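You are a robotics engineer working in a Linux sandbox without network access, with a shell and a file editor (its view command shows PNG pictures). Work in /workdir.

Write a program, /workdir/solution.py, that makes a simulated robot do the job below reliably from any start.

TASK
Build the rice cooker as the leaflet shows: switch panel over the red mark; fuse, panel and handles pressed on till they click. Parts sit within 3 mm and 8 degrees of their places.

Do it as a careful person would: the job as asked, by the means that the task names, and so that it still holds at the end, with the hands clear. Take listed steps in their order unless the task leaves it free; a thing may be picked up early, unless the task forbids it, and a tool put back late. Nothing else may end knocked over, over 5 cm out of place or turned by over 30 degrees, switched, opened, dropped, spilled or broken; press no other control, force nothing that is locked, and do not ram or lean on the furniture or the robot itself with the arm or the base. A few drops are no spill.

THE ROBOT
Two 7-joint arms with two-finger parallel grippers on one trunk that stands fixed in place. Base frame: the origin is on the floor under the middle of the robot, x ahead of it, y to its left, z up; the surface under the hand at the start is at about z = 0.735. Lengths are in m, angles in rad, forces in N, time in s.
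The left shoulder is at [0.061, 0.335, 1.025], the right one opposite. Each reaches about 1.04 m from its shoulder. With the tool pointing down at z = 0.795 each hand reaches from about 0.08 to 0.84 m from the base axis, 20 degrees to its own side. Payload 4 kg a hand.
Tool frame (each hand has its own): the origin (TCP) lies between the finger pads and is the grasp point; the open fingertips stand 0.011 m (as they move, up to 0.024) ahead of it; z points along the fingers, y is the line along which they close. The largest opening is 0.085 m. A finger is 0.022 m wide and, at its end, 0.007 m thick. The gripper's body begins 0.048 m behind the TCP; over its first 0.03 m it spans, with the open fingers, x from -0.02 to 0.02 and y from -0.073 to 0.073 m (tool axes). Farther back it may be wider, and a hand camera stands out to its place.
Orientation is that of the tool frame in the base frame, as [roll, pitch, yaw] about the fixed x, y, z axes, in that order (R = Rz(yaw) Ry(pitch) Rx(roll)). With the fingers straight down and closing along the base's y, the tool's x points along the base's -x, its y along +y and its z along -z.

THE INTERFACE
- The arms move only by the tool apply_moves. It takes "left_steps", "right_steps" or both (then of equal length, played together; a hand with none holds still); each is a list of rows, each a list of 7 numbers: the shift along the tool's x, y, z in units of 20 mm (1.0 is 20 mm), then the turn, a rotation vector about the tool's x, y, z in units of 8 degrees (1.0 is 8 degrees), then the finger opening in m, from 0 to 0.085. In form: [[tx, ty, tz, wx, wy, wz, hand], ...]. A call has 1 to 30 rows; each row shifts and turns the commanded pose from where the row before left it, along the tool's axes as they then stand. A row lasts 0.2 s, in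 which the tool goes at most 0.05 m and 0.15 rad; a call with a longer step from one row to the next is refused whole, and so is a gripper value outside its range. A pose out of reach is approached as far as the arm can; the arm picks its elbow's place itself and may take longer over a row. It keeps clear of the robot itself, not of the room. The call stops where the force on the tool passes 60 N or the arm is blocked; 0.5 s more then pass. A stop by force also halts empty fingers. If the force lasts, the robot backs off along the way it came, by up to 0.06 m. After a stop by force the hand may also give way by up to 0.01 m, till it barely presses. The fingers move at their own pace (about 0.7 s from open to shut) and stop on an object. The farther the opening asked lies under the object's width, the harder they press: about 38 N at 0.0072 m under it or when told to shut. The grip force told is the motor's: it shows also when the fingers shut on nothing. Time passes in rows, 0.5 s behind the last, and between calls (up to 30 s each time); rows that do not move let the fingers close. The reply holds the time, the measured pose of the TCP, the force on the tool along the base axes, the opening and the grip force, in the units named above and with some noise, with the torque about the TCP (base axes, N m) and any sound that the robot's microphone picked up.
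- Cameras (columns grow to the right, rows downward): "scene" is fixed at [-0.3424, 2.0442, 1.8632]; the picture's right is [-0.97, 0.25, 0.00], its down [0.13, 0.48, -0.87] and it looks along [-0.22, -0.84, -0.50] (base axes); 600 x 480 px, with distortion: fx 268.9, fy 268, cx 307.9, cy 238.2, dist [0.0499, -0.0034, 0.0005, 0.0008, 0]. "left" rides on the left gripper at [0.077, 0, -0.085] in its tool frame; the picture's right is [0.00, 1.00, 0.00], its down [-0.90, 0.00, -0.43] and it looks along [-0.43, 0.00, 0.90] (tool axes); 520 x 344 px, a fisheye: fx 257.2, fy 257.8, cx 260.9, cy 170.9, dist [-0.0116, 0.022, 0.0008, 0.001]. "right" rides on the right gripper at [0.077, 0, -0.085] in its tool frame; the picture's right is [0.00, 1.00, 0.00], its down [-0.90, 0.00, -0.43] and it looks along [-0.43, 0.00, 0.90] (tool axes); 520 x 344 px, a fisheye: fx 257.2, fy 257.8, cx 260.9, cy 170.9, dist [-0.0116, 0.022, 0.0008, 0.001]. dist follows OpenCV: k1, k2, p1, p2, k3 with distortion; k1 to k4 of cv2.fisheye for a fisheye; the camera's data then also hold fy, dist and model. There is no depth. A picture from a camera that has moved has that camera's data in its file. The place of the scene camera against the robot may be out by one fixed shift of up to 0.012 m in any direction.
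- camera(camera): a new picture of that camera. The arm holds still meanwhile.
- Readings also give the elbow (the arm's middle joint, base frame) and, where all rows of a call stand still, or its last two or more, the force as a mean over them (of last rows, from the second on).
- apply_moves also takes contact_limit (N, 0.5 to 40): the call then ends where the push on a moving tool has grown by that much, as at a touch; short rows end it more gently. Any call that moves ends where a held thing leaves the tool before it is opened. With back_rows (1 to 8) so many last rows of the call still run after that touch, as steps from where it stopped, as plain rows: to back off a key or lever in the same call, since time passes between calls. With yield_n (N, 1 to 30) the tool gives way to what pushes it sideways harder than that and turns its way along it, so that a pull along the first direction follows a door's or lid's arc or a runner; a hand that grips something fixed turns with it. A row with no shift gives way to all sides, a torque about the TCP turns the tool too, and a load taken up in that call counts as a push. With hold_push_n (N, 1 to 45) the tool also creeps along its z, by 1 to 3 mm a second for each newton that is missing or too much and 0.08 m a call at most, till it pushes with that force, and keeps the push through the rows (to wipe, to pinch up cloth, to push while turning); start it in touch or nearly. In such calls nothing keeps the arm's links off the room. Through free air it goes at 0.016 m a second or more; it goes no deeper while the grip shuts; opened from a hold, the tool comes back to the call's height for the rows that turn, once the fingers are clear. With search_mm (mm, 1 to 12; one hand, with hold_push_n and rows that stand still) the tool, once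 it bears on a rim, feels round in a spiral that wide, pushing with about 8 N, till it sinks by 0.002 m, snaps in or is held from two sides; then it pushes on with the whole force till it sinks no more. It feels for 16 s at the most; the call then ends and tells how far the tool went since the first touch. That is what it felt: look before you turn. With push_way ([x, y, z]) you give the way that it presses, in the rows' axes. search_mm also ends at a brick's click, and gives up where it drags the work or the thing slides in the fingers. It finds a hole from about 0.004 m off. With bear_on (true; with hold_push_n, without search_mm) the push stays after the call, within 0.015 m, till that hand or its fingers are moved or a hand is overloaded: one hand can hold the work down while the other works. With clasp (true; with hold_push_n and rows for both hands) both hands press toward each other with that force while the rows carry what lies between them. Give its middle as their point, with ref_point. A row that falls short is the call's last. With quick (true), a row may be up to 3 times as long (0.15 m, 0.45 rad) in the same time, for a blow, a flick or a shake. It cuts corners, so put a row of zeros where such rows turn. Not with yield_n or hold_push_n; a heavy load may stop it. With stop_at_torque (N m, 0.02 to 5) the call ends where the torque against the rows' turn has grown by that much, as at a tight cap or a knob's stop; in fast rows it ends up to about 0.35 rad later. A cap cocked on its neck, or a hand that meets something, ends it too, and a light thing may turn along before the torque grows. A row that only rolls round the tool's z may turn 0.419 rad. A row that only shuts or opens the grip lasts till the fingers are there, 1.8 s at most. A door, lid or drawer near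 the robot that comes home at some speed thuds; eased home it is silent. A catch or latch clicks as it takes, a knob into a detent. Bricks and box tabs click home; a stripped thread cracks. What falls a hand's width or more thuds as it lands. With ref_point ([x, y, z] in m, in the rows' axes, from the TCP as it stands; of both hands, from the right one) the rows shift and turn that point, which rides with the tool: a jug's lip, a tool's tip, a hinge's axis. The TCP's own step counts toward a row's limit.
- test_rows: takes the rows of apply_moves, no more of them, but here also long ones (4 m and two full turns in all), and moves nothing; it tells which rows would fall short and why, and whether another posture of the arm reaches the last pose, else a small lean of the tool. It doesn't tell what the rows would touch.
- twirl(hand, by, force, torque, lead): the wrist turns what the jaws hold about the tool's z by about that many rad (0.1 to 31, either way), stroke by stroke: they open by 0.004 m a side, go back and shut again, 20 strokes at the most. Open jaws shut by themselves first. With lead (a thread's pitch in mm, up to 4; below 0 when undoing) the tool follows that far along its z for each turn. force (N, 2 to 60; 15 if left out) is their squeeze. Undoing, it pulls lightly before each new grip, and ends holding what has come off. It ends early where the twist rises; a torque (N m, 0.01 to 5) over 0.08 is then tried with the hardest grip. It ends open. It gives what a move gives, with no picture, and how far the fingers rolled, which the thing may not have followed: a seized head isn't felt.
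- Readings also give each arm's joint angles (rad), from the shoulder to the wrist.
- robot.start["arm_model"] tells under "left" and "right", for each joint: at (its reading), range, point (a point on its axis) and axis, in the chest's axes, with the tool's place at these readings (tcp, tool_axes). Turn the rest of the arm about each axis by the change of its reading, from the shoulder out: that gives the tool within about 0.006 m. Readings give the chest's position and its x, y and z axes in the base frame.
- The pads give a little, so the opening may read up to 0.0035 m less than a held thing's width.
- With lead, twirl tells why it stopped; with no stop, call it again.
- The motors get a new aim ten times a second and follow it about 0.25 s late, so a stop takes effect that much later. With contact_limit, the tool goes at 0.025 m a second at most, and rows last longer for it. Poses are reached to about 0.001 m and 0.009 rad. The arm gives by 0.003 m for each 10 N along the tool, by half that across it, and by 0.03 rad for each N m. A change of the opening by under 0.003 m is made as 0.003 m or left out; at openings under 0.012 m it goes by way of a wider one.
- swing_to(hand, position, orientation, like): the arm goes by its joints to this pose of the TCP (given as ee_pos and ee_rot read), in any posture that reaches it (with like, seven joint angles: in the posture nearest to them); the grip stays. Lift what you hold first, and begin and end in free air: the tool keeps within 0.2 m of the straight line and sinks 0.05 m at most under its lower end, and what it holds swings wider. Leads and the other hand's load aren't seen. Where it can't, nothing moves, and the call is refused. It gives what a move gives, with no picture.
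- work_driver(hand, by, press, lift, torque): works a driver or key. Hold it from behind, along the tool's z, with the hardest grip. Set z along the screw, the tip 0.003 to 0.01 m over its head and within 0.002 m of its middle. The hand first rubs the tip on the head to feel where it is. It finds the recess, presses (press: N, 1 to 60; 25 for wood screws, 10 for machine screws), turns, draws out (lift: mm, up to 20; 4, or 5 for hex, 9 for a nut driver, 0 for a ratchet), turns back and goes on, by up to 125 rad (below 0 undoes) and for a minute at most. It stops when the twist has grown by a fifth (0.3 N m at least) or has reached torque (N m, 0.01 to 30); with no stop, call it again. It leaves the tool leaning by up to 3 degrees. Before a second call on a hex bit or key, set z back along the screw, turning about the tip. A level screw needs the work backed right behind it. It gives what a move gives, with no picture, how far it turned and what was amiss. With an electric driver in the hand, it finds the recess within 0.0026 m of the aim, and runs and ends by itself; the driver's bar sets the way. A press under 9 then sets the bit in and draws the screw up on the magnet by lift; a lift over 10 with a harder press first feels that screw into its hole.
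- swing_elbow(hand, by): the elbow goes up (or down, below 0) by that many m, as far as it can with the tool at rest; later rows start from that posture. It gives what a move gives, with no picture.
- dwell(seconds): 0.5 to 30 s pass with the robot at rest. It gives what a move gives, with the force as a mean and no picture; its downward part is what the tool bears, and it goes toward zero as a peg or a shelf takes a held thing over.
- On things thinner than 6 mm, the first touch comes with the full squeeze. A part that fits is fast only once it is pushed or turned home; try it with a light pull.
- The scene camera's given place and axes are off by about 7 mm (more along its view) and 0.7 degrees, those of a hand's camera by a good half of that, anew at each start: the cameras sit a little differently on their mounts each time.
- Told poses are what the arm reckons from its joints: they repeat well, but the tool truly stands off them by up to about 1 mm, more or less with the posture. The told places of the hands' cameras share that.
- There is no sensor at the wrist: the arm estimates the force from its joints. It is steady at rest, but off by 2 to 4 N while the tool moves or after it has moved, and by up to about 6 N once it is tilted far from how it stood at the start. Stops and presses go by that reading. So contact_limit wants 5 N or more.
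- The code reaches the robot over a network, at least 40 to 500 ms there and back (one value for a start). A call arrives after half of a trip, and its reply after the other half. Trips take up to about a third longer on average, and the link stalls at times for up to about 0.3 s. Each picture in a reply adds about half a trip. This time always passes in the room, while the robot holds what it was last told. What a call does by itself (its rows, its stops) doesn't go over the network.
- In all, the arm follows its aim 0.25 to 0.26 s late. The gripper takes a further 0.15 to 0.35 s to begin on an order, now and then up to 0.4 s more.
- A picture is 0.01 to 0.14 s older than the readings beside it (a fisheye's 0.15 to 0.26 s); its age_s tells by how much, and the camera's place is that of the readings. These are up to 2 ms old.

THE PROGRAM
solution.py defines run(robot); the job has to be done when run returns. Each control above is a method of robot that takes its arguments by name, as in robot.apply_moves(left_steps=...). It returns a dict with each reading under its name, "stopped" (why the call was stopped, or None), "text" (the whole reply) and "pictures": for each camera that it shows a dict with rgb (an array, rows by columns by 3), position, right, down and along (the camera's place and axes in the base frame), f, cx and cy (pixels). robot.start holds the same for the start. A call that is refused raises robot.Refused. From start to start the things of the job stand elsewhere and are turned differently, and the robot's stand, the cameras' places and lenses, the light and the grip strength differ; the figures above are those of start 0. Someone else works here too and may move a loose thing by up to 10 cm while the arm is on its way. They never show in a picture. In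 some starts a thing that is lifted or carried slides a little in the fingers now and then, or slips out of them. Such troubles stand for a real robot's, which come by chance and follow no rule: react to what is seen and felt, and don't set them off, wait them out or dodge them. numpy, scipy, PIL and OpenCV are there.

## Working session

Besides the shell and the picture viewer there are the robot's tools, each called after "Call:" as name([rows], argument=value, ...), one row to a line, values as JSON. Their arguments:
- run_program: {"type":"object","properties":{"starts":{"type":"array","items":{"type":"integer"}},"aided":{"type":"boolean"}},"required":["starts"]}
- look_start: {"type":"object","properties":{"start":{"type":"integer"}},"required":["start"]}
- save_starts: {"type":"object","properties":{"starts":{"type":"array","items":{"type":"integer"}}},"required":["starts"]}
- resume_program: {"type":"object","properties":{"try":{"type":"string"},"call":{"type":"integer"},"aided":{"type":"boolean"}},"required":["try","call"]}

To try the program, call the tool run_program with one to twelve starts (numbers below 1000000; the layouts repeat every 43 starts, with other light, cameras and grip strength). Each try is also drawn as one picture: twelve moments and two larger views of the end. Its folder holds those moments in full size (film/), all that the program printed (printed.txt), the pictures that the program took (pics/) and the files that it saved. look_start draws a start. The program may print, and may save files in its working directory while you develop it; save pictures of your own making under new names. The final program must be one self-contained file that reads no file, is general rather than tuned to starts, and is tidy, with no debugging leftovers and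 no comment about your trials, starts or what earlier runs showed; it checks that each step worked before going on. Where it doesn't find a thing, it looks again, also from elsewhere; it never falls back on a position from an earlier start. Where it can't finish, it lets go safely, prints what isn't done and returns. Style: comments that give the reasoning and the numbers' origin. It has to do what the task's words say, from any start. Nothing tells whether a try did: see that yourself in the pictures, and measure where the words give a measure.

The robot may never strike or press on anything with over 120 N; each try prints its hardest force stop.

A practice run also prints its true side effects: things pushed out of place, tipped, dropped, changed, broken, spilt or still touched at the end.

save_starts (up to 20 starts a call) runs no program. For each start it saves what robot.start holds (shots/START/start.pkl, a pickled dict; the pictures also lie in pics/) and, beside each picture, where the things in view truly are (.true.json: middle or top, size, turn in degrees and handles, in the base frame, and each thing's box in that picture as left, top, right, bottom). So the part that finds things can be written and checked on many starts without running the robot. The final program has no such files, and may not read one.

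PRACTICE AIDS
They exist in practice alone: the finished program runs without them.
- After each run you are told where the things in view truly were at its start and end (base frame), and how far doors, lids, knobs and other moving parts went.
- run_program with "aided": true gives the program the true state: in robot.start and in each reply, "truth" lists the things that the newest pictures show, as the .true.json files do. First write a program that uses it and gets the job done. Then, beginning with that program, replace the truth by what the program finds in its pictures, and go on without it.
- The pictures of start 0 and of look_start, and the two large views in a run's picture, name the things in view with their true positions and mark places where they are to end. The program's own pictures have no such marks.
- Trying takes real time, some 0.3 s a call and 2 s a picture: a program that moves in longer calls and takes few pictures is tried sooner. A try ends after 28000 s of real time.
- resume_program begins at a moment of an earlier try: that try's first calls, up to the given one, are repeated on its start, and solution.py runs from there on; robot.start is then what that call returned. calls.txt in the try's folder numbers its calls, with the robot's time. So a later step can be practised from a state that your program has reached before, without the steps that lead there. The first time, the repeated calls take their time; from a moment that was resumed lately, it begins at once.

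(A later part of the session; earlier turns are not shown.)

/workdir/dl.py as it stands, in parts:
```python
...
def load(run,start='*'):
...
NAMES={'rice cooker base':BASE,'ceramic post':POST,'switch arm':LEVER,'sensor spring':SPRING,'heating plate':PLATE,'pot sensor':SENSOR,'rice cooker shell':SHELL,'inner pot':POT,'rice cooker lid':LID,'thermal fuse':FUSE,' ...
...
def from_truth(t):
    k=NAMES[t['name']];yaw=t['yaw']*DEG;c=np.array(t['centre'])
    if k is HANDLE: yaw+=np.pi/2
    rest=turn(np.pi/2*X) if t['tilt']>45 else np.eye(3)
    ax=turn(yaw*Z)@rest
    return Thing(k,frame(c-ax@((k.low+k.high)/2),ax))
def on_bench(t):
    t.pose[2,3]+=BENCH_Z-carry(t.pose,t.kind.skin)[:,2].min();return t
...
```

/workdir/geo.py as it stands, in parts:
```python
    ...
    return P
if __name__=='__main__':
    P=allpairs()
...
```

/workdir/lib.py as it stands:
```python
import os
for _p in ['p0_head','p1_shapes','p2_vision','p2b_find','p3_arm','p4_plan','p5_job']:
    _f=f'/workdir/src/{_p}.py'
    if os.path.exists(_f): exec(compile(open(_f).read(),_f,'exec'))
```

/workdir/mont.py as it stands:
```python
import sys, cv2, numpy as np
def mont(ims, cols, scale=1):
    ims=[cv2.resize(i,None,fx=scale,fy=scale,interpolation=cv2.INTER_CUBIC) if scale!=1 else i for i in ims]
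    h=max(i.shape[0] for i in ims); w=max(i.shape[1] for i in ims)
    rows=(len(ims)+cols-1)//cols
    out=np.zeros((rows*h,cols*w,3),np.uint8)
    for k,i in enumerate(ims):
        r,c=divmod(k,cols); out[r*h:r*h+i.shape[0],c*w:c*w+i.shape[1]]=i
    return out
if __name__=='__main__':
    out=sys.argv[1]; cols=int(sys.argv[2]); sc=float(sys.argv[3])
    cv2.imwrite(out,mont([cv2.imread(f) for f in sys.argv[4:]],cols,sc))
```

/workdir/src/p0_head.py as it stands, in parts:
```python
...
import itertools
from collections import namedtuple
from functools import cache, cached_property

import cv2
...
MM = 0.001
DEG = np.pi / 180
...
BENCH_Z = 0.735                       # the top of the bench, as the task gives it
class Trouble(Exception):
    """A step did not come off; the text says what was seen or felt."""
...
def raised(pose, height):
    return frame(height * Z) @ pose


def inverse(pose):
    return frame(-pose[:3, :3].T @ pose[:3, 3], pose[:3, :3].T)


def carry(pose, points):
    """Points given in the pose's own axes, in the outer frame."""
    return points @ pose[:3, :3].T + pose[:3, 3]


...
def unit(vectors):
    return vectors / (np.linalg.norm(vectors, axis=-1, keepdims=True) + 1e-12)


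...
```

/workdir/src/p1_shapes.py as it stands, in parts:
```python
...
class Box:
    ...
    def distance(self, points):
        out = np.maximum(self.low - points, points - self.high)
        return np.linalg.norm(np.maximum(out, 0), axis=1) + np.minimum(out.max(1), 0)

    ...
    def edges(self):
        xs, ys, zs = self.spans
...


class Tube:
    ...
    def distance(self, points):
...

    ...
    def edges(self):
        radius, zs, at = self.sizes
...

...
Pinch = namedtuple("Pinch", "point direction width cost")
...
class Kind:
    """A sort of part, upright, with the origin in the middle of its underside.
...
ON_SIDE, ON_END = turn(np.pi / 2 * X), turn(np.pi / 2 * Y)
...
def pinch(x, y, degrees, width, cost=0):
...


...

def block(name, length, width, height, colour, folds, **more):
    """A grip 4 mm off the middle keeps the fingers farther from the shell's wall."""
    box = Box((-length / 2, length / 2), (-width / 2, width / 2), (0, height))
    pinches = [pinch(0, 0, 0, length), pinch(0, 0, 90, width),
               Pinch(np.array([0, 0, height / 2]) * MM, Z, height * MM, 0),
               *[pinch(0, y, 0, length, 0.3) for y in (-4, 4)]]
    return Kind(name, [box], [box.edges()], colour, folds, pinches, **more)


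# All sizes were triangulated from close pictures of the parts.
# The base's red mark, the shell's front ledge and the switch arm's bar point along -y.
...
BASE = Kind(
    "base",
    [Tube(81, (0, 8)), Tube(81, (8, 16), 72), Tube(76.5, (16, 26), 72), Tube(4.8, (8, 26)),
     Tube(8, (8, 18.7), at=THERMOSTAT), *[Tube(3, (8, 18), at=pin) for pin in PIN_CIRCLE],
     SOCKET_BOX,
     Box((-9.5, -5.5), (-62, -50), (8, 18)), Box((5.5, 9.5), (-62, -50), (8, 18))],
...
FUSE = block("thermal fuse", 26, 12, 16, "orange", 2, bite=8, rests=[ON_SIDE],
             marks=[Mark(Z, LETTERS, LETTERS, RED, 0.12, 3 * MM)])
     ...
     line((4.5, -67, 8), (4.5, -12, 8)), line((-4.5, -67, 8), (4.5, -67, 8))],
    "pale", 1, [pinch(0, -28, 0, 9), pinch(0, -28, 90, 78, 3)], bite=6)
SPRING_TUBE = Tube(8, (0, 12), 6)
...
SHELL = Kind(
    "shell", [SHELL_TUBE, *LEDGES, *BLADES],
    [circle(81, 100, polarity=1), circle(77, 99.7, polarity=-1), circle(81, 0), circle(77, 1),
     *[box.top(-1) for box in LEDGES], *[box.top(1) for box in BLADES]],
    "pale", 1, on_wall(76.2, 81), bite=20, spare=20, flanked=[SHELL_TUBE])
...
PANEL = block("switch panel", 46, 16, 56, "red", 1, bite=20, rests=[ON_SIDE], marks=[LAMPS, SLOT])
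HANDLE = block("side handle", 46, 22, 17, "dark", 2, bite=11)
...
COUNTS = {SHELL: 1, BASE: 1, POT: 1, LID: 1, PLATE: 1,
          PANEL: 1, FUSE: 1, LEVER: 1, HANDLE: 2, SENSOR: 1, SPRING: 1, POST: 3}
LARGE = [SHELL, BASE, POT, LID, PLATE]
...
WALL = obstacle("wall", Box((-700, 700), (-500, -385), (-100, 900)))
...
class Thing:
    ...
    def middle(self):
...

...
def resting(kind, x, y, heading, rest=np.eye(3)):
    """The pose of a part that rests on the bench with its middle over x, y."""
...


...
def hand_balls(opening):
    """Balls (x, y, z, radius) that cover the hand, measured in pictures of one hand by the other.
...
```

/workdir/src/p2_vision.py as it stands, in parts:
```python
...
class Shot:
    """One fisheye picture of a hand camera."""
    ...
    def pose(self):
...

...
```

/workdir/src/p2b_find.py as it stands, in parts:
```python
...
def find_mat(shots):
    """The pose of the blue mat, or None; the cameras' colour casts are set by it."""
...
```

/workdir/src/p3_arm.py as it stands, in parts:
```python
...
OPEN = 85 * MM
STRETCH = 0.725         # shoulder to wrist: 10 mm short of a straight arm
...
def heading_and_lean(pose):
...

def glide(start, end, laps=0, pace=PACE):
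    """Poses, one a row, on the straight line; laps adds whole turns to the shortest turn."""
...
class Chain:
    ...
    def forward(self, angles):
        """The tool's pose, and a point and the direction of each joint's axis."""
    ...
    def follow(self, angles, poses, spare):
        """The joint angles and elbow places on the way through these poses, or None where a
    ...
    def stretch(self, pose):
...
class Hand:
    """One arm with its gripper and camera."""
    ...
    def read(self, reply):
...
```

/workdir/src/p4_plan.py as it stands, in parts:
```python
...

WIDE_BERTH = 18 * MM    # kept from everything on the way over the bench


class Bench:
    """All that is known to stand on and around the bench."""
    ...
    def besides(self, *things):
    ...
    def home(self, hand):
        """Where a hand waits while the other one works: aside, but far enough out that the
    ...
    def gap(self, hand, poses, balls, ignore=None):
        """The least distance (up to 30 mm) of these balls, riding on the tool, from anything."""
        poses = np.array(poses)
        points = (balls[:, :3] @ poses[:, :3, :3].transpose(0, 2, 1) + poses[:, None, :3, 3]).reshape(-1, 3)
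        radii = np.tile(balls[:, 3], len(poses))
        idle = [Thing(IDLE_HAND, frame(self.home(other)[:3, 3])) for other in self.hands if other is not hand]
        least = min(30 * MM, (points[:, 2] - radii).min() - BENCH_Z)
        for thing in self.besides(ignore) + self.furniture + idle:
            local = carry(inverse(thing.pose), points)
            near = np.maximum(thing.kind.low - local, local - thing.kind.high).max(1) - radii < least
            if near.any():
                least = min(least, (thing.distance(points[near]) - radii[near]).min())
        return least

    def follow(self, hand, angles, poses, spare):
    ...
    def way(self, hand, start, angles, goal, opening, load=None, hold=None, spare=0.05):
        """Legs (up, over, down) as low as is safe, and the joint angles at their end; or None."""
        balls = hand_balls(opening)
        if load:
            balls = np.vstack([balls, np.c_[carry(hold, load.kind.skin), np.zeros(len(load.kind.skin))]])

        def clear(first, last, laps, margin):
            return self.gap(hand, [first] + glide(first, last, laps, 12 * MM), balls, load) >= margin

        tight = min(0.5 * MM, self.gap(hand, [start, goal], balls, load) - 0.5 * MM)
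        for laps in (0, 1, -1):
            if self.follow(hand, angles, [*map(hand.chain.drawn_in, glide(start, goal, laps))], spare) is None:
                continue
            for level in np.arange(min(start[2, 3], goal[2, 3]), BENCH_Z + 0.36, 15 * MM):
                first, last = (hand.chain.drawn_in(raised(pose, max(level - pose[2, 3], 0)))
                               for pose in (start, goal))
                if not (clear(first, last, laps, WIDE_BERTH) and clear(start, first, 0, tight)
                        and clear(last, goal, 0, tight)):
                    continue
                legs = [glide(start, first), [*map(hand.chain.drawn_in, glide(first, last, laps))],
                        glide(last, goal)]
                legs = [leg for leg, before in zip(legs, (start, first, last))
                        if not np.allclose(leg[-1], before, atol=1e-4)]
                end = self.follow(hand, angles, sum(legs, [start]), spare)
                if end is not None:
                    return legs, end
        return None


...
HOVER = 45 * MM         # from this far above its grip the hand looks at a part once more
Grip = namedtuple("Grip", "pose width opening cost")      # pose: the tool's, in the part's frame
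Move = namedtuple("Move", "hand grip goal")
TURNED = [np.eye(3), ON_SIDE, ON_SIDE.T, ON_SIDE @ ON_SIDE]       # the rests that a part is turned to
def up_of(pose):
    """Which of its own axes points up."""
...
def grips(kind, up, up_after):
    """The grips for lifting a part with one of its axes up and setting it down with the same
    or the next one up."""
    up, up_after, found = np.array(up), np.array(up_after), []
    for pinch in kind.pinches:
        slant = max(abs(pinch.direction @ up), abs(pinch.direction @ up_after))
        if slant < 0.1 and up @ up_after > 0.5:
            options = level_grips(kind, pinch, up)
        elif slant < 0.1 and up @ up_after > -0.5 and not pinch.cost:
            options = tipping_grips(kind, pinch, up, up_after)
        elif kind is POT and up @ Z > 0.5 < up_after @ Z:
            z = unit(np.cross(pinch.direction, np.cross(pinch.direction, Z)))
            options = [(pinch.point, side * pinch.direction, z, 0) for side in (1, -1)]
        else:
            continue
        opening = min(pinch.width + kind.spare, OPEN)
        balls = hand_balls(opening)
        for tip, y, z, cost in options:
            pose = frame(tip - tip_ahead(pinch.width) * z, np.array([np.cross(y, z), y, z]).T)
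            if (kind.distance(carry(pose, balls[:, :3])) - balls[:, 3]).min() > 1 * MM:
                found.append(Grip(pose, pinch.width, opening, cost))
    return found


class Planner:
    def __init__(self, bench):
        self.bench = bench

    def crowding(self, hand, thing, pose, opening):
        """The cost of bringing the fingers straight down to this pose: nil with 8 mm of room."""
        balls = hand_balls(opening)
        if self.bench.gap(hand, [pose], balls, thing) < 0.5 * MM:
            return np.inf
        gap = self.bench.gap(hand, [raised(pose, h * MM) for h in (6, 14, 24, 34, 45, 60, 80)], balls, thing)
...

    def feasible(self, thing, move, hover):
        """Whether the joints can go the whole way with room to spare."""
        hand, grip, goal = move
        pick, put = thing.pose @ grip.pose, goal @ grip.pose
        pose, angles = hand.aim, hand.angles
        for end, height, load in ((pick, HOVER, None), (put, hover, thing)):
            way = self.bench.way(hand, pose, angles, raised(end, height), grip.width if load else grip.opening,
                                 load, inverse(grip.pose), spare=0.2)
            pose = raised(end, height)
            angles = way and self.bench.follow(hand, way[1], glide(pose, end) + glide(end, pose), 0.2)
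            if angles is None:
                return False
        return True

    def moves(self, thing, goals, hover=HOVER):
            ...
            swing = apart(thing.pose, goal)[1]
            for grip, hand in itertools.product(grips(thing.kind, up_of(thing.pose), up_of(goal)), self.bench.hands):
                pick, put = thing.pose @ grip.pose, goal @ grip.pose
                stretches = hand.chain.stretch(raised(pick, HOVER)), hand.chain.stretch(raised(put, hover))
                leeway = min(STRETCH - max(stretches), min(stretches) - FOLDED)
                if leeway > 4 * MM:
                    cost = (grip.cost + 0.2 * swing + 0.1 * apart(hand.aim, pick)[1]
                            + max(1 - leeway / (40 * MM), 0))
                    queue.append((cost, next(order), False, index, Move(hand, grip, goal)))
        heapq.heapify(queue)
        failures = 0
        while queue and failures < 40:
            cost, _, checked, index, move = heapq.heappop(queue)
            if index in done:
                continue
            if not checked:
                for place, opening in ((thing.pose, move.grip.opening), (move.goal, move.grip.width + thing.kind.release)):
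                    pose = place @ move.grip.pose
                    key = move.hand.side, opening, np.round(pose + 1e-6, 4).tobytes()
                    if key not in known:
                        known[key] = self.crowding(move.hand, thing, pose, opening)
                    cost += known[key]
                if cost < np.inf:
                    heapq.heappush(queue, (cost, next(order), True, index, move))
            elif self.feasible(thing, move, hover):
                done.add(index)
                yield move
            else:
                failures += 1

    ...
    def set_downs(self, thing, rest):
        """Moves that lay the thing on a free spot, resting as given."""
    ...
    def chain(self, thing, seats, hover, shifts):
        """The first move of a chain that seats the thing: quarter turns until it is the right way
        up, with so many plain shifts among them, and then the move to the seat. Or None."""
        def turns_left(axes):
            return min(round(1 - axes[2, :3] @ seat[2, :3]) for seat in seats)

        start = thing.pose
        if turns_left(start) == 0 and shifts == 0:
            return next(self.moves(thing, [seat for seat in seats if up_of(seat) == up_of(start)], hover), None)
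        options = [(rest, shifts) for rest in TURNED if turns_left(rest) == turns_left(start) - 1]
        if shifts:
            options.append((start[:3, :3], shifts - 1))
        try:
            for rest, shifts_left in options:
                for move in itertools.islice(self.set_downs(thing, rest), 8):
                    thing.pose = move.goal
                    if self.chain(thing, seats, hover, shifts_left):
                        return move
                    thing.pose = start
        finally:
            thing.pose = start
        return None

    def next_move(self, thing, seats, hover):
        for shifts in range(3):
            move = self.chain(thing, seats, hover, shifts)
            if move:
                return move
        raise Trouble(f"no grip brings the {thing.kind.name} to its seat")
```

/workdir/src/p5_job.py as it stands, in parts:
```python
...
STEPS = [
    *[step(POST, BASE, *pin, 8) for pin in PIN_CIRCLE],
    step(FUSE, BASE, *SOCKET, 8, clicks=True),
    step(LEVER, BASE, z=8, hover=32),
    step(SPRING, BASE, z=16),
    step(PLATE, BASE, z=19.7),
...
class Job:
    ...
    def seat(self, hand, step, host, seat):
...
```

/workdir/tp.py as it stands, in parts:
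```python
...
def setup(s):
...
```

View /workdir/v/a.png

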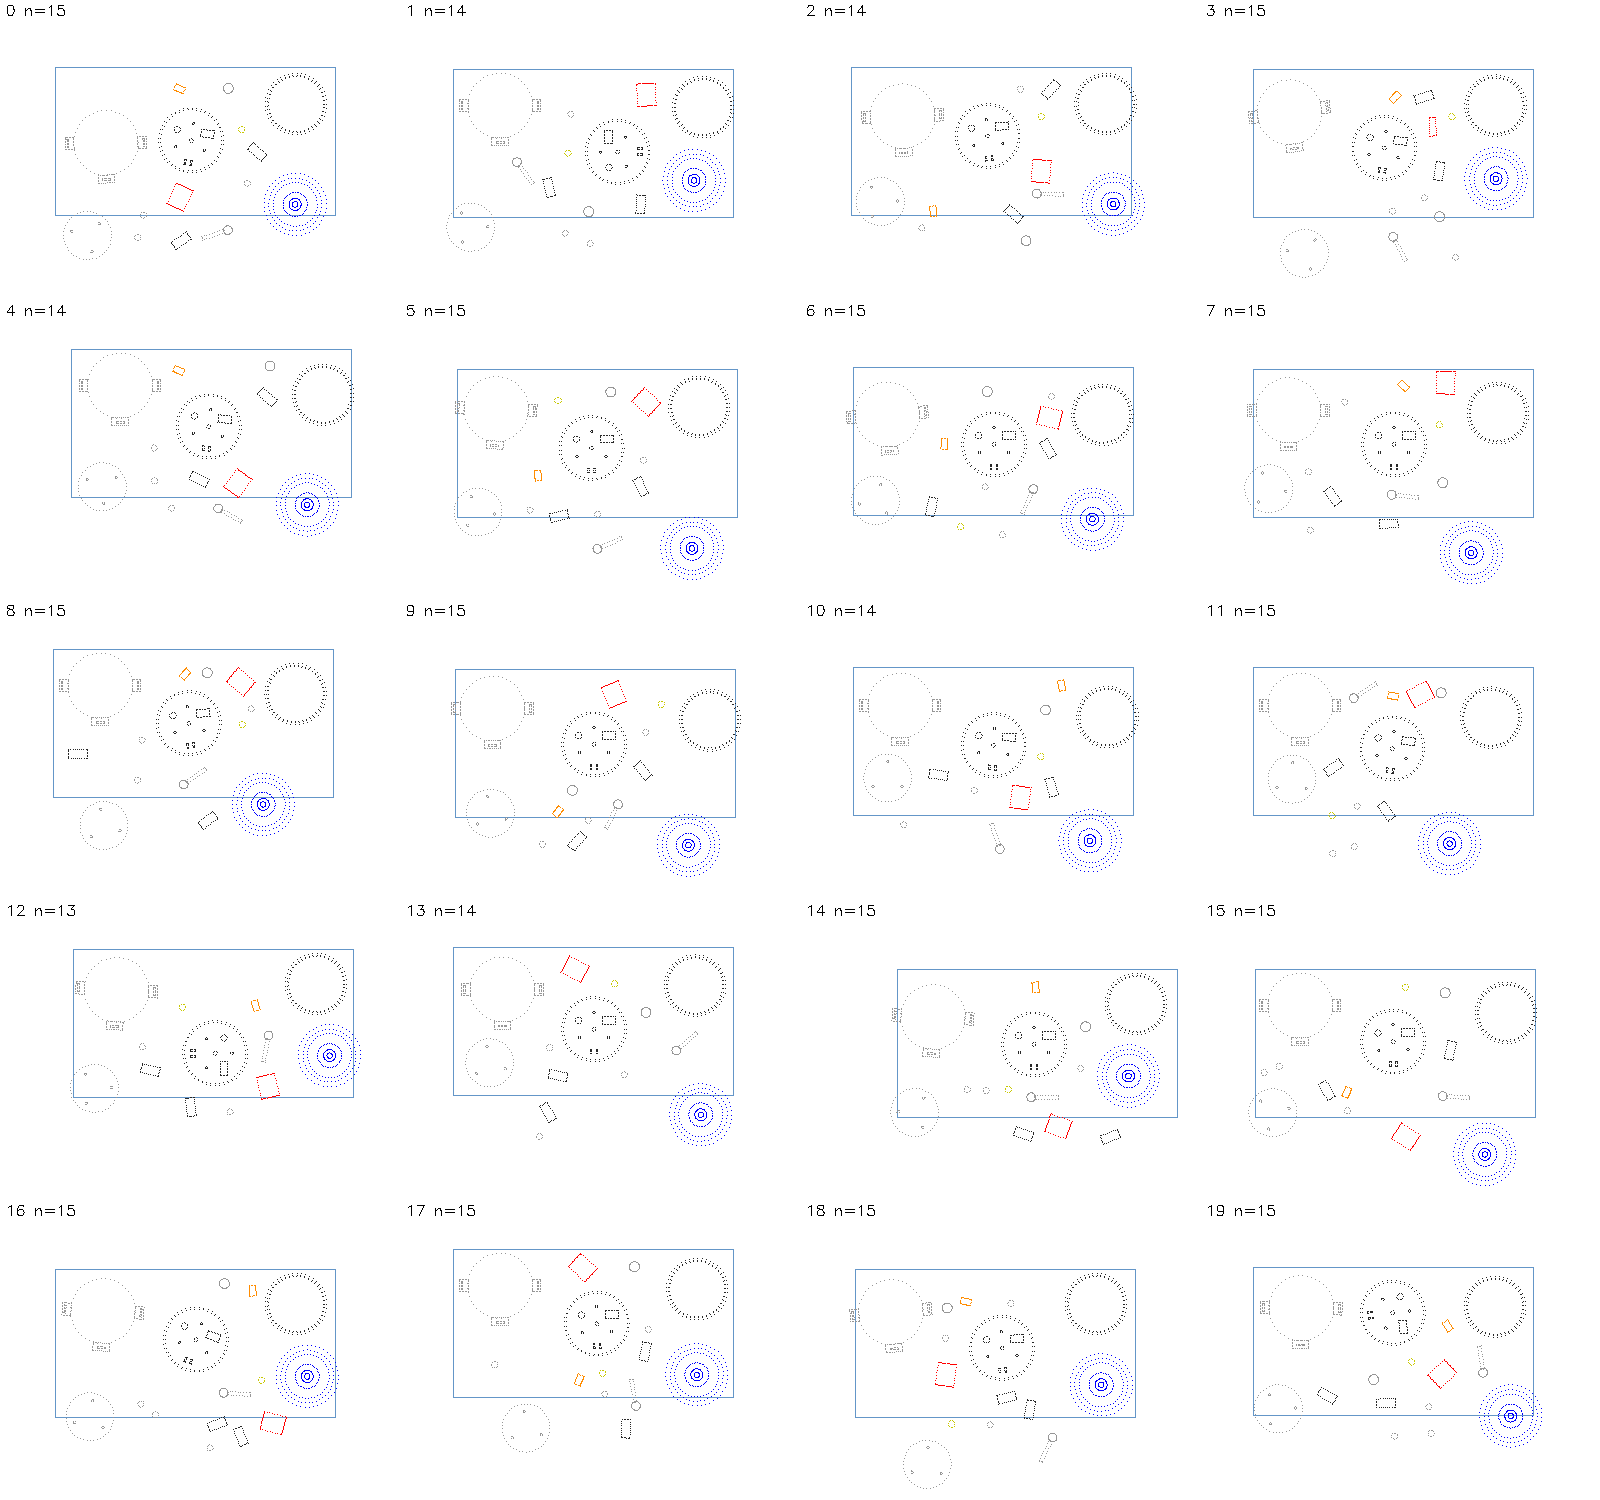

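```bash
cd /workdir && cat > t6.py <<'E'
from tp import *
for s in (0,9,11,14):
    bench,hands=setup(s)
    h=hands[1];g=bench.home(h)
    print(s,bench.mat[:2,3],h.aim[:3,3],h.angles,g[:3,3],h.chain.stretch(g), bench.gap(h,[g],hand_balls(OPEN)))
    for laps in (0,1,-1):
        r=h.chain.follow(h.angles,[*map(h.chain.drawn_in, glide(h.aim, g, laps))],0.05)
        print(laps, r and (r[0], bench.furniture[0].distance(r[1]).min()))
print(h.chain.limits)
E
python t6.py; python -m cProfile -s tottime tp.py 1 2>&1 | head -32
```

```text
0 [ 0.62 -0.11] [ 0.5224 -0.347   0.9963] [ 0.527  0.499  0.887  1.531 -0.396  1.299 -2.733] [ 0.395 -0.36   0.905] 0.383637902194244 0.025999999999999992
0 (array([ 0.3353,  0.2765,  0.5286,  2.0852, -0.1886,  0.8251, -1.2654]), np.float64(0.1978636014618924))
1 None
-1 None
9 [ 0.615 -0.11 ] [ 0.4826 -0.3634  1.0492] [ 0.618  0.384  1.016  1.538 -0.328  1.403 -2.721] [ 0.39  -0.36   0.905] 0.37902108120789313 0.025999999999999992
0 (array([ 0.4183,  0.2777,  0.6326,  2.1018, -0.2222,  0.8263, -1.223 ]), np.float64(0.2071451515034654))
1 None
-1 None
11 [ 0.62  -0.105] [ 0.5447 -0.3111  0.9981] [-0.393  0.557 -0.721  1.405  0.368  1.316  2.798] [ 0.395 -0.355  0.905] 0.38741415082620034 0.025999999999999992
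0 None
1 None
-1 (array([ 0.1715,  0.2606,  0.3056,  2.0808, -0.1067,  0.8145, -1.3733]), np.float64(0.07393753044862023))
14 [ 0.615 -0.215] [ 0.4704 -0.4097  1.0279] [ 0.674  0.546  1.391  1.613 -0.541  1.44  -2.377] [ 0.39  -0.465  0.905] 0.399775724367391 0.026000000000000047
0 (array([ 0.2837,  0.3853,  0.891 ,  2.0343, -0.3839,  0.8949, -0.7539]), np.float64(0.3084600370366777))
1 None
-1 None
[[-3.0543  3.0543]
 [-2.1991  2.1991]
 [-3.0543  3.0543]
 [ 0.0349  2.5307]
 [-3.0543  3.0543]
 [-2.042   2.042 ]
 [-3.0543  3.0543]]
== start 1 14 things
missing thermal fuse
  switch panel   down right w56 [ 738. -236.  743.] h93 l0 -> [383.  -4. 743.] h93 l0 gap 3.0 2.9 plan 4.1s
  switch panel   down right w56 [355.  -5. 743.] h93 l0 -> [378.  10. 743.] h123 l0 gap 4.5 2.9 plan 21.2s
  switch panel   down left  w46 [355.  -5. 743.] h-147 l35 -> [355.  -5. 735.] h-150 l55 gap 3.4 14.5 plan 0.6s
         28060349 function calls (28007545 primitive calls) in 33.088 seconds

   Ordered by: internal time

   ncalls  tottime  percall  cumtime  percall filename:lineno(function)
   607570    4.406    0.000    4.406    0.000 {method 'reduce' of 'numpy.ufunc' objects}
   771849    4.228    0.000    4.228    0.000 {Rodrigues}
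    65134    3.120    0.000    6.414    0.000 p3_arm.py:46(forward)
     9559    2.105    0.000    9.535    0.001 p4_plan.py:27(gap)
   617313    1.216    0.000    2.169    0.000 _linalg.py:2623(norm)
   173081    1.175    0.000    1.175    0.000 p0_head.py:62(carry)
   798006    1.035    0.000    1.448    0.000 _twodim_base_impl.py:176(eye)
     3468    0.990    0.000   12.985    0.004 p3_arm.py:56(follow)
   129872    0.965    0.000    1.346    0.000 _index_tricks_impl.py:344(__getitem__)
    76980    0.857    0.000    2.939    0.000 numeric.py:1556(cross)
   104353    0.800    0.000    2.141    0.000 p3_arm.py:77(drawn_in)
   461886    0.734    0.000    1.155    0.000 numeric.py:1420(normalize_axis_tuple)
   668341    0.685    0.000    1.875    0.000 p0_head.py:44(frame)
   270048    0.624    0.000    1.455    0.000 p3_arm.py:74(stretch)
   171925    0.522    0.000    0.990    0.000 p0_head.py:58(inverse)
   230942    0.511    0.000    1.883    0.000 numeric.py:1482(moveaxis)
   688851    0.483    0.000    0.483    0.000 {built-in method numpy.array}
       83    0.472    0.006   30.372    0.366 p4_plan.py:167(moves)
   121434    0.386    0.000    1.756    0.000 p3_arm.py:13(tool_axes)
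     3872    0.385    0.000    2.909    0.001 p3_arm.py:25(glide)
   193167    0.373    0.000    0.899    0.000 p0_head.py:54(raised)
   707359    0.345    0.000    4.057    0.000 p0_head.py:35(turn)
```

```bash
cd /workdir && python - <<'E'
import re
def sub(f,a,b,n=1):
    s=open(f).read(); assert a in s,(f,a); open(f,'w').write(s.replace(a,b,n))
sub('src/p0_head.py','from collections import namedtuple\n','from collections import namedtuple\nfrom contextlib import contextmanager\n')
sub('src/p1_shapes.py','''    "pale", 1, [pinch(0, -28, 0, 9), pinch(0, -28, 90, 78, 3)], bite=6)''',
'''    "pale", 1, [pinch(0, -28, 0, 9), *[pinch(0, 0, angle, 22, 1.5) for angle in (0, 20, -20, 40, -40)]], bite=6)''')
f='src/p4_plan.py'
sub(f,'''            if near.any():
                least = min(least, (thing.distance(points[near]) - radii[near]).min())
''','''            if near.any():
                # Parts may stand close to the wall, which is drawn 10 mm too near: it needs less berth.
                least = min(least, (thing.distance(points[near]) - radii[near]).min() * (6 if thing.kind is WALL else 1))
''')
sub(f,'''        for laps in (0, 1, -1):
            if self.follow(hand, angles, [*map(hand.chain.drawn_in, glide(start, goal, laps))], spare) is None:
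                continue
            for level in np.arange(min(start[2, 3], goal[2, 3]), BENCH_Z + 0.36, 15 * MM):
''','''        # A load is carried low, where a slip does least harm. An empty hand goes over the tallest
        # part, since someone may have moved it.
        lowest = min(start[2, 3], goal[2, 3]) if load else BENCH_Z + OVER_ALL
        for laps in (0, 1, -1):
            if self.follow(hand, angles, [*map(hand.chain.drawn_in, glide(start, goal, laps))], spare) is None:
                continue
            for level in np.arange(lowest, BENCH_Z + 0.36, 15 * MM):
''')
sub(f,'''WIDE_BERTH = 18 * MM    # kept from everything on the way over the bench
''','''WIDE_BERTH = 18 * MM    # kept from everything on the way over the bench
OVER_ALL = 140 * MM     # the tool point's height at which the fingers clear the shell by as much
''')
sub(f,'Move = namedtuple("Move", "hand grip goal")','Move = namedtuple("Move", "thing hand grip goal")')
sub(f,'''class Planner:
''','''@contextmanager
def supposing(thing, pose):
    """For planning: the thing stands at this pose meanwhile."""
    before, thing.pose = thing.pose, pose
    try:
        yield
    finally:
        thing.pose = before


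class Planner:
''')
sub(f,'''    def feasible(self, thing, move, hover):
        """Whether the joints can go the whole way with room to spare."""
        hand, grip, goal = move
''','''    def liftable(self, thing, crowded=np.inf):
        """Whether a hand gets at the thing where it lies, less crowded than that."""
        up = up_of(thing.pose)
        return any(hand.chain.stretch(raised(thing.pose @ grip.pose, HOVER)) < STRETCH - 4 * MM
                   and self.crowding(hand, thing, thing.pose @ grip.pose, grip.opening) < crowded
                   for grip in grips(thing.kind, up, up) for hand in self.bench.hands)

    def feasible(self, move, hover):
        """Whether the joints can go the whole way with room to spare."""
        thing, hand, grip, goal = move
''')
sub(f,'Move(hand, grip, goal)','Move(thing, hand, grip, goal)')
sub(f,'self.feasible(thing, move, hover)','self.feasible(move, hover)')
s=open(f).read()
i=s.index('        try:\n            for rest, shifts_left in options:')
s=s[:i]+'''        for rest, shifts_left in options:
            for move in itertools.islice(self.set_downs(thing, rest), 8):
                with supposing(thing, move.goal):
                    if self.chain(thing, seats, hover, shifts_left):
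                        return move
        return None

    def clearing(self, thing):
        """A move that takes a loose neighbour out of the way of a thing that is hemmed in."""
        loose = [other for other in self.bench.besides(thing) if other.host is None and other.kind is not BASE]
        for other in sorted(loose, key=lambda other: other.distance(thing.middle[None])[0])[:4]:
            with supposing(other, raised(other.pose, -1)):
                if not self.liftable(thing):
                    continue
            for move in self.set_downs(other, other.pose[:3, :3]):
                with supposing(other, move.goal):
                    if self.liftable(thing):
                        return move
        return None

    def next_move(self, thing, seats, hover):
        for shifts in range(3 if self.liftable(thing) else 0):
            move = self.chain(thing, seats, hover, shifts)
            if move:
                return move
        move = self.clearing(thing)
        if move is None:
            raise Trouble(f"no grip brings the {thing.kind.name} to its seat")
        return move
'''
open(f,'w').write(s)
E
cat > tp.py <<'E'
from dl import *
import json,sys
class R: pass
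V=os.environ.get('V')
def setup(s):
    st=pickle.load(open(f'shots/{s%20}/start.pkl','rb'))
    r=R();r.start=st
    hands=[Hand(r,h) for h in('left','right')]
    shots=[Shot(st['pictures'][h.side],h.eye,OPEN) for h in hands]
    bench=Bench(find_mat(shots),hands)
    T=[]
    for c in ('left','right','scene'):
        for t in json.load(open(f'shots/{s%20}/pics/000_{c}.true.json'))['things']:
            if t['name'] in NAMES and not any(o['name']==t['name'] and np.linalg.norm(np.subtract(o['centre'],t['centre']))<.01 for o in T): T.append(t)
    bench.things=[on_bench(from_truth(t)) for t in T]
    if s>=20:
        rng=np.random.default_rng(s)
        bench.things=[t for t in bench.things if t.kind in LARGE]
        for k,n in COUNTS.items():
            for _ in range(0 if k in LARGE else n):
                while 1:
                    p=carry(bench.mat,np.array([rng.uniform(-.29,.15),rng.uniform(-.19,.25),0]))
                    if np.hypot(*p[:2])>.81 or np.hypot(*(p-bench.mat[:3,3])[:2])>.32: continue
                    rest=np.eye(3) if k not in(FUSE,PANEL) or rng.random()<.15 else ON_SIDE
                    t=Thing(k,resting(k,*p[:2],rng.uniform(0,6.28),rest))
                    pts=carry(t.pose,k.skin)
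                    if all((np.linalg.norm((pts-o.middle)[:,:2],axis=1).min()-o.kind.high[0] if o.kind in LARGE else o.distance(pts).min())>.012 for o in bench.things): break
                bench.things.append(t)
    return bench,hands
def go(bench,hand,goal,opening,load=None,hold=None):
    way=bench.way(hand,hand.aim,hand.angles,goal,opening,load,hold)
    if way is None: print('   NO WAY',hand.side,np.round(hand.aim[:3,3]/MM),np.round(goal[:3,3]/MM),hand.angles); return
    hand.aim,hand.angles=goal,way[1]
def lift(h):
    for _ in range(60):
        tool,pts,ax=h.chain.forward(h.angles)
        e,w=pts[[3,5]]-h.chain.shoulder
        off=e@unit(np.cross(w,Z))
        if _==0 and abs(off)<.06 or abs(off)<.005: return
        n=np.linalg.svd(np.c_[np.cross(ax,tool[:3,3]-pts),ax].T)[2][-1]
        if h.chain.forward(h.angles+.01*n)[1][3,2]<pts[3,2]: n=-n
        r=h.chain.follow(h.angles+.04*n,[h.aim],0)
        if r is None: return
        h.angles=r[0]
def do(bench,mv,final,hover,t0,tag=''):
    thing=mv.thing
    pick,put=thing.pose@mv.grip.pose,mv.goal@mv.grip.pose
    (h0,l0),(h1,l1)=heading_and_lean(pick),heading_and_lean(put)
    if V or tag or time.time()-t0>8: print(f"  {tag}{thing.kind.name:14s} {'SEAT' if final else 'down'} {mv.hand.side:5s} w{mv.grip.width/MM:.0f}",np.round(thing.middle/MM),f"h{h0/DEG:.0f} l{np.linalg.norm(l0)/DEG:.0f} ->",np.round(mv.goal[:3,3]/MM),f"h{h1/DEG:.0f} l{np.linalg.norm(l1)/DEG:.0f} gap {bench.gap(mv.hand,[pick],hand_balls(mv.grip.opening),thing)/MM:.1f} {bench.gap(mv.hand,[put],hand_balls(mv.grip.width+thing.kind.release),thing)/MM:.1f} plan {time.time()-t0:.1f}s")
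    for h in bench.hands:
        if h is not mv.hand: go(bench,h,bench.home(h),OPEN)
    go(bench,mv.hand,raised(pick,HOVER),mv.grip.opening)
    go(bench,mv.hand,raised(put,hover if final else HOVER),mv.grip.width,thing,inverse(mv.grip.pose))
    mv.hand.aim=raised(put,HOVER)
    thing.pose=mv.goal
if __name__=='__main__':
  for s in map(int,sys.argv[1:]):
    bench,hands=setup(s);pl=Planner(bench);T0=time.time();count=0
    for h in hands: lift(h);go(bench,h,bench.home(h),OPEN)
    the=lambda k:next((t for t in bench.things if t.kind is k),None)
    for st in STEPS:
        host=the(st.host)
        loose=[t for t in bench.things if t.kind is st.kind and t.host is None]
        if not loose or host is None: continue
        thing=min(loose,key=lambda t:np.linalg.norm(t.middle-carry(host.pose,st.seat[:3,3])))
        if st.kind is SHELL:
            for o in bench.things:
                if o.kind in (HANDLE,PANEL):
                    with supposing(thing,host.pose@st.seat): ok=pl.liftable(o,1.5)
                    if not ok:
                        t0=time.time();mv=next(pl.set_downs(o,o.pose[:3,:3]),None)
                        if mv: do(bench,mv,False,HOVER,t0,'early ');count+=1
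                        else: print('  no early move',o.kind.name,np.round(o.middle/MM))
        for n in range(6):
            for h in hands: lift(h)
            seats=[raised(host.pose@st.seat@a,st.drop) for a in st.kind.alike]
            t0=time.time()
            try: mv=pl.next_move(thing,seats,st.hover)
            except Trouble: mv=None
            if mv is None or n==5: print('  FAIL',n,st.kind.name,np.round(thing.middle/MM),round(time.time()-t0,1));thing.pose=seats[0];thing.host=host;break
            final=any(mv.goal is x for x in seats);count+=1
            do(bench,mv,final,st.hover,t0,'clear ' if mv.thing is not thing else '')
            if final: thing.host=host;thing.pose=raised(thing.pose,-st.drop);break
    print('== start',s,len(bench.things),'things',count,'moves',round(time.time()-T0),'s',flush=True)
E
(timeout 550 python tp.py 1 2 7 9 > v/a.txt & timeout 550 python tp.py 11 13 17 19 > v/b.txt; wait; cat v/a.txt v/b.txt)
```

```text
  switch panel   down right w56 [355.  -5. 743.] h93 l0 -> [378.  10. 743.] h123 l0 gap 4.5 2.9 plan 14.7s
== start 1 14 things 16 moves 24 s
== start 2 14 things 16 moves 12 s
  no early move switch panel [ 768. -234.  743.]
  FAIL 0 switch panel [ 768. -234.  743.] 0.1
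== start 7 15 things 14 moves 8 s
   NO WAY right [390. -13. 839.] [ 517. -105.  850.] [ 1.2044  0.5963  0.6097  1.9089 -0.511   0.6634 -2.9218]
  FAIL 0 inner pot [ 674. -395.  780.] 8.0
  FAIL 0 lid [ 362. -341.  756.] 6.1
== start 9 15 things 16 moves 22 s
  switch panel   down right w56 [ 739. -171.  743.] h28 l0 -> [387.  20. 743.] h28 l0 gap 4.5 2.9 plan 13.0s
== start 11 15 things 19 moves 20 s
  early switch panel   down right w46 [802. -58. 743.] h-118 l21 -> [ 437. -150.  743.] h-118 l21 gap 3.6 2.5 plan 0.1s
== start 13 14 things 15 moves 4 s
  early switch panel   down left  w56 [806. -77. 743.] h-43 l28 -> [464.  15. 743.] h-43 l28 gap 4.1 2.7 plan 0.1s
== start 17 15 things 17 moves 5 s
== start 19 15 things 18 moves 8 s
```

```bash
cd /workdir && sed -i 's/    way=bench.way(hand,hand.aim,hand.angles,goal,opening,load,hold)$/    way=bench.way(hand,hand.aim,hand.angles,goal,opening,load,hold,0.2) or bench.way(hand,hand.aim,hand.angles,goal,opening,load,hold)/' tp.py && cat > t7.py <<'E'
from tp import *
def why(bench,thing):
    up=up_of(thing.pose)
    for g in grips(thing.kind,up,up):
        p=thing.pose@g.pose;h,l=heading_and_lean(p)
        st=[round(hd.chain.stretch(raised(p,HOVER))/MM) for hd in bench.hands]
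        if min(st)>730: continue
        b=hand_balls(g.opening);out={}
        for o in bench.besides(thing)+bench.furniture:
            d=min((o.distance(carry(raised(p,z*MM),b[:,:3]))-b[:,3]).min() for z in (0,14,34,60))
            if d<3*MM: out[o.kind.name]=round(d/MM,1)
        print(f"w{g.width/MM:.0f} h{h/DEG:.0f} l{np.round(l/DEG)}",st,out)
if __name__=='__main__':
    bench,hands=setup(7)
    print(bench.mat[:2,3])
    why(bench,next(t for t in bench.things if t.kind is PANEL))
E
python t7.py
```

```text
[ 0.615 -0.105]
w46 h178 l[-0. -7.  0.] [902, 711] {'leaflet': np.float64(-11.0)}
w46 h178 l[ -0. -14.   0.] [871, 672] {'leaflet': np.float64(-9.6)}
w46 h178 l[ -1. -21.   0.] [841, 634] {'leaflet': np.float64(-8.0)}
w46 h178 l[ -1. -28.   0.] [813, 597] {'inner pot': np.float64(-3.7), 'leaflet': np.float64(-6.3)}
w46 h-2 l[-0. -7.  0.] [902, 711] {'leaflet': np.float64(-11.0)}
w46 h-2 l[ -0. -14.   0.] [871, 672] {'leaflet': np.float64(-9.6)}
w46 h-2 l[ -1. -21.   0.] [841, 634] {'leaflet': np.float64(-8.0)}
w46 h-2 l[ -1. -28.   0.] [813, 597] {'inner pot': np.float64(-3.7), 'leaflet': np.float64(-6.3)}
w56 h88 l[ 0.  0. -0.] [912, 722] {'leaflet': np.float64(-12.8)}
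w56 h88 l[-7.  0.  0.] [889, 730] {'leaflet': np.float64(-12.8)}
w56 h88 l[ 7. -0.  0.] [936, 717] {'inner pot': np.float64(-6.1), 'leaflet': np.float64(-12.2)}
w56 h88 l[14. -0.  0.] [960, 712] {'inner pot': np.float64(-17.7), 'leaflet': np.float64(-12.2)}
w56 h88 l[21. -1.  0.] [984, 710] {'inner pot': np.float64(-27.1), 'leaflet': np.float64(-12.3)}
w56 h88 l[28. -1.  0.] [1008, 709] {'inner pot': np.float64(-27.3), 'leaflet': np.float64(-12.4)}
w56 h-92 l[ 0.  0. -0.] [912, 722] {'leaflet': np.float64(-12.8)}
w56 h-92 l[ 7. -0.  0.] [936, 717] {'leaflet': np.float64(-12.2)}
w56 h-92 l[-7.  0.  0.] [889, 730] {'leaflet': np.float64(-12.8)}
w56 h-92 l[14. -0.  0.] [960, 712] {'inner pot': np.float64(0.6), 'leaflet': np.float64(-12.2)}
w56 h-92 l[21. -1.  0.] [984, 710] {'inner pot': np.float64(-10.4), 'leaflet': np.float64(-12.3)}
w56 h-92 l[28. -1.  0.] [1008, 709] {'inner pot': np.float64(-17.3), 'leaflet': np.float64(-12.4)}
w46 h178 l[-0. -7.  0.] [902, 711] {'leaflet': np.float64(-11.0)}
w46 h178 l[ -0. -14.   0.] [871, 672] {'leaflet': np.float64(-9.6)}
w46 h178 l[ -1. -21.   0.] [841, 634] {'leaflet': np.float64(-8.0)}
w46 h178 l[ -1. -28.   0.] [813, 597] {'inner pot': np.float64(-3.7), 'leaflet': np.float64(-6.3)}
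w46 h-2 l[-0. -7.  0.] [902, 711] {'leaflet': np.float64(-11.0)}
w46 h-2 l[ -0. -14.   0.] [871, 672] {'leaflet': np.float64(-9.6)}
w46 h-2 l[ -1. -21.   0.] [841, 634] {'leaflet': np.float64(-8.0)}
w46 h-2 l[ -1. -28.   0.] [813, 597] {'inner pot': np.float64(-3.7), 'leaflet': np.float64(-6.3)}
w46 h178 l[-0. -7.  0.] [902, 711] {'leaflet': np.float64(-11.0)}
w46 h178 l[ -0. -14.   0.] [871, 672] {'leaflet': np.float64(-9.6)}
w46 h178 l[ -1. -21.   0.] [841, 634] {'leaflet': np.float64(-8.0)}
w46 h178 l[ -1. -28.   0.] [813, 597] {'inner pot': np.float64(-3.7), 'leaflet': np.float64(-6.3)}
w46 h-2 l[-0. -7.  0.] [902, 711] {'leaflet': np.float64(-11.0)}
w46 h-2 l[ -0. -14.   0.] [871, 672] {'leaflet': np.float64(-9.6)}
w46 h-2 l[ -1. -21.   0.] [841, 634] {'leaflet': np.float64(-8.0)}
w46 h-2 l[ -1. -28.   0.] [813, 597] {'inner pot': np.float64(-3.7), 'leaflet': np.float64(-6.3)}
```

```bash
cd /workdir && python - <<'E'
def sub(f,a,b,n=1):
    s=open(f).read(); assert a in s,(f,a); open(f,'w').write(s.replace(a,b,n))
f='src/p1_shapes.py'
s=open(f).read()
i=s.index('def block(');j=s.index('# All sizes were')
s=s[:i]+'''def block(name, length, width, height, colour, folds, **more):
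    """Pinches through the middle, and 5 mm off it to keep the fingers farther from something."""
    box = Box((-length / 2, length / 2), (-width / 2, width / 2), (0, height))
    pinches = [Pinch((height / 2 * Z + offset) * MM, axis, size * MM, 0.3 * offset.any())
               for axis, size in ((X, length), (Y, width), (Z, height))
               for offset in (0 * X, *(5 * np.eye(3)), *(-5 * np.eye(3))) if offset @ axis == 0]
    return Kind(name, [box], [box.edges()], colour, folds, pinches, **more)


'''+s[j:]
open(f,'w').write(s)
sub('src/p4_plan.py','''        if slant < 0.1 and up @ up_after > 0.5:
''','''        if pinch.cost and abs((pinch.point - kind.middle) @ up) > 4.5 * MM:
            continue
        if slant < 0.1 and up @ up_after > 0.5:
''')
E
python t7.py | head -12; (timeout 550 python tp.py 7 9 {20..34} > v/a.txt & timeout 550 python tp.py {35..50} > v/b.txt; wait; cat v/a.txt v/b.txt)
```

```text
[ 0.615 -0.105]
w46 h178 l[ 0.  0. -0.] [912, 723] {'leaflet': np.float64(-1.9)}
w46 h178 l[-0. -7.  0.] [880, 684] {}
w46 h178 l[ -0. -14.   0.] [850, 645] {'inner pot': np.float64(-1.2)}
w46 h178 l[ -1. -21.   0.] [820, 607] {'inner pot': np.float64(-5.9)}
w46 h178 l[ -1. -28.   0.] [792, 570] {'inner pot': np.float64(-11.1)}
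w46 h-2 l[ 0.  0. -0.] [912, 723] {}
w46 h-2 l[-0. -7.  0.] [880, 684] {}
w46 h-2 l[ -0. -14.   0.] [850, 645] {'inner pot': np.float64(-1.2)}
w46 h-2 l[ -1. -21.   0.] [820, 607] {'inner pot': np.float64(-5.9)}
w46 h-2 l[ -1. -28.   0.] [792, 570] {'inner pot': np.float64(-11.1)}
w46 h178 l[ 0.  0. -0.] [908, 718] {'leaflet': np.float64(2.1)}
== start 7 15 things 17 moves 10 s
== start 9 15 things 18 moves 10 s
== start 20 15 things 14 moves 4 s
== start 21 15 things 18 moves 17 s
== start 22 15 things 15 moves 4 s
  early side handle    down right w46 [753. -86. 743.] h-152 l7 -> [395.  35. 735.] h-152 l7 gap 8.3 7.0 plan 0.7s
== start 23 15 things 17 moves 6 s
  early side handle    down right w46 [750. -80. 743.] h-135 l14 -> [445. -10. 735.] h-135 l14 gap 8.2 7.0 plan 0.1s
== start 24 15 things 18 moves 10 s
  switch panel   down right w46 [ 326. -220.  743.] h-167 l14 -> [382.  -9. 743.] h-167 l14 gap 3.7 2.5 plan 71.8s
  switch panel   down left  w56 [355. -15. 743.] h-77 l0 -> [375.   4. 743.] h-47 l0 gap 4.5 2.9 plan 17.7s
== start 25 15 things 17 moves 95 s
  early switch panel   down right w46 [753. -66. 743.] h-177 l14 -> [452.  34. 743.] h-177 l14 gap 3.7 2.5 plan 0.1s
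  switch panel   down left  w56 [480.  35. 743.] h-87 l0 -> [392.  14. 743.] h-87 l0 gap 4.5 2.9 plan 32.4s
== start 26 15 things 18 moves 38 s
== start 27 15 things 16 moves 5 s
  early side handle    down right w22 [786. -64. 743.] h160 l21 -> [545.  35. 735.] h160 l21 gap 6.8 6.3 plan 0.1s
  switch panel   down right w46 [405. -65. 743.] h102 l0 -> [386. -24. 743.] h132 l0 gap 3.8 2.6 plan 22.1s
== start 28 15 things 19 moves 29 s
== start 29 15 things 16 moves 7 s
== start 30 15 things 15 moves 4 s
== start 31 15 things 18 moves 11 s
== start 32 15 things 17 moves 11 s
== start 33 15 things 16 moves 8 s
== start 34 15 things 18 moves 7 s
  switch panel   down left  w56 [474. -98. 743.] h-19 l0 -> [364.  16. 743.] h-19 l0 gap 4.5 2.9 plan 16.5s
== start 35 15 things 16 moves 22 s
== start 36 15 things 17 moves 7 s
  thermal fuse   down right w16 [ 456. -247.  741.] h72 l0 -> [413. -68. 741.] h72 l0 gap 4.6 4.2 plan 52.3s
== start 37 15 things 18 moves 62 s
== start 38 15 things 17 moves 7 s
== start 39 15 things 17 moves 6 s
== start 40 15 things 16 moves 6 s
  thermal fuse   down left  w26 [ 474. -106.  741.] h-99 l0 -> [360. -39. 741.] h-129 l0 gap 5.1 4.5 plan 21.7s
== start 41 15 things 17 moves 27 s
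  switch panel   down right w56 [ 525. -190.  743.] h23 l7 -> [349.  26. 743.] h23 l7 gap 4.5 2.9 plan 16.2s
== start 42 15 things 18 moves 23 s
   NO WAY left [394. -25. 804.] [415. 415. 905.] [ 2.0444  1.2075  1.0581  2.1612 -0.9661 -0.0075 -0.5526]
   NO WAY left [394. -25. 804.] [415. 415. 905.] [ 1.3645  0.8771  0.0246  2.1372 -1.4395 -0.9188  0.1517]
   NO WAY left [394. -25. 804.] [415. 415. 905.] [ 1.3645  0.8771  0.0246  2.1372 -1.4395 -0.9188  0.1517]
   NO WAY left [394. -25. 804.] [415. 415. 905.] [ 1.3645  0.8771  0.0246  2.1372 -1.4395 -0.9188  0.1517]
   NO WAY left [394. -25. 804.] [415. 415. 905.] [ 1.3645  0.8771  0.0246  2.1372 -1.4395 -0.9188  0.1517]
   NO WAY left [613.  -3. 900.] [415. 415. 905.] [ 0.5393  0.9336 -0.0042  0.846  -3.138  -1.3621  2.7039]
   NO WAY left [613.  -3. 900.] [415. 415. 905.] [ 0.5393  0.9336 -0.0042  0.846  -3.138  -1.3621  2.7039]
   NO WAY left [613.  -3. 900.] [415. 415. 905.] [ 0.5393  0.9336 -0.0042  0.846  -3.138  -1.3621  2.7039]
   NO WAY left [613.  -3. 900.] [415. 415. 905.] [ 0.5393  0.9336 -0.0042  0.846  -3.138  -1.3621  2.7039]
   NO WAY left [613.  -3. 900.] [415. 415. 905.] [ 0.5393  0.9336 -0.0042  0.846  -3.138  -1.3621  2.7039]
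== start 43 15 things 16 moves 9 s
  clear inner pot      down right w8 [ 738. -428.  780.] h85 l20 -> [ 485. -110.  735.] h85 l20 gap 30.0 30.0 plan 0.1s
  early side handle    down right w46 [ 771. -110.  743.] h-19 l14 -> [565.  50. 735.] h-19 l14 gap 6.8 7.0 plan 0.1s
  clear inner pot      down left  w8 [ 485. -110.  780.] h-95 l20 -> [405. -10. 735.] h-95 l20 gap 30.0 30.0 plan 340.5s
  switch panel   down right w46 [ 429. -226.  743.] h79 l0 -> [ 396. -183.  743.] h109 l0 gap 3.8 2.6 plan 8.5s
  switch panel   down right w46 [ 405. -210.  743.] h109 l0 -> [ 384. -192.  743.] h139 l0 gap 3.8 2.6 plan 11.5s
== start 44 15 things 21 moves 368 s
== start 45 15 things 16 moves 5 s
```

```bash
cd /workdir && python - <<'E'
from tp import *
bench,hands=setup(0)
c=hands[0].chain
print(c.points, np.linalg.norm(c.points[3]-c.points[1]), np.linalg.norm(c.points[5]-c.points[3]), np.linalg.norm(c.points[5]-c.tool[:3,3]), c.zero)
f=unit(c.points[5]-c.points[3]); print(np.arccos(f@c.tool[:3,2]))
for s in range(0,20,3):
    b,h=setup(s); print(h[0].chain.shoulder,h[1].chain.shoulder)
E
```

```text
[[0.0601 0.33   0.8964]
 [0.0607 0.3353 1.0248]
 [0.1799 0.3293 1.1981]
 [0.2952 0.3119 1.3734]
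 [0.4502 0.1825 1.3215]
 [0.5306 0.1191 1.2941]
 [0.5304 0.1189 1.1266]] 0.4207847074217408 0.31444155259761714 0.3095002100160837 [ 0.1037  0.6027 -0.5606  1.3175  0.3166  1.3097  2.4754]
1.3159835467473708
[0.0607 0.3353 1.0248] [ 0.0628 -0.3346  1.0248]
[0.0633 0.3343 1.0247] [ 0.0647 -0.3325  1.0247]
[0.0602 0.3353 1.0248] [ 0.0635 -0.3344  1.0248]
[0.0609 0.3353 1.0249] [ 0.0631 -0.3344  1.0249]
[0.0605 0.3352 1.0248] [ 0.0624 -0.3349  1.0248]
[0.0592 0.3354 1.0247] [ 0.058  -0.3349  1.0247]
[0.0615 0.3351 1.0248] [ 0.0632 -0.3344  1.0248]
```

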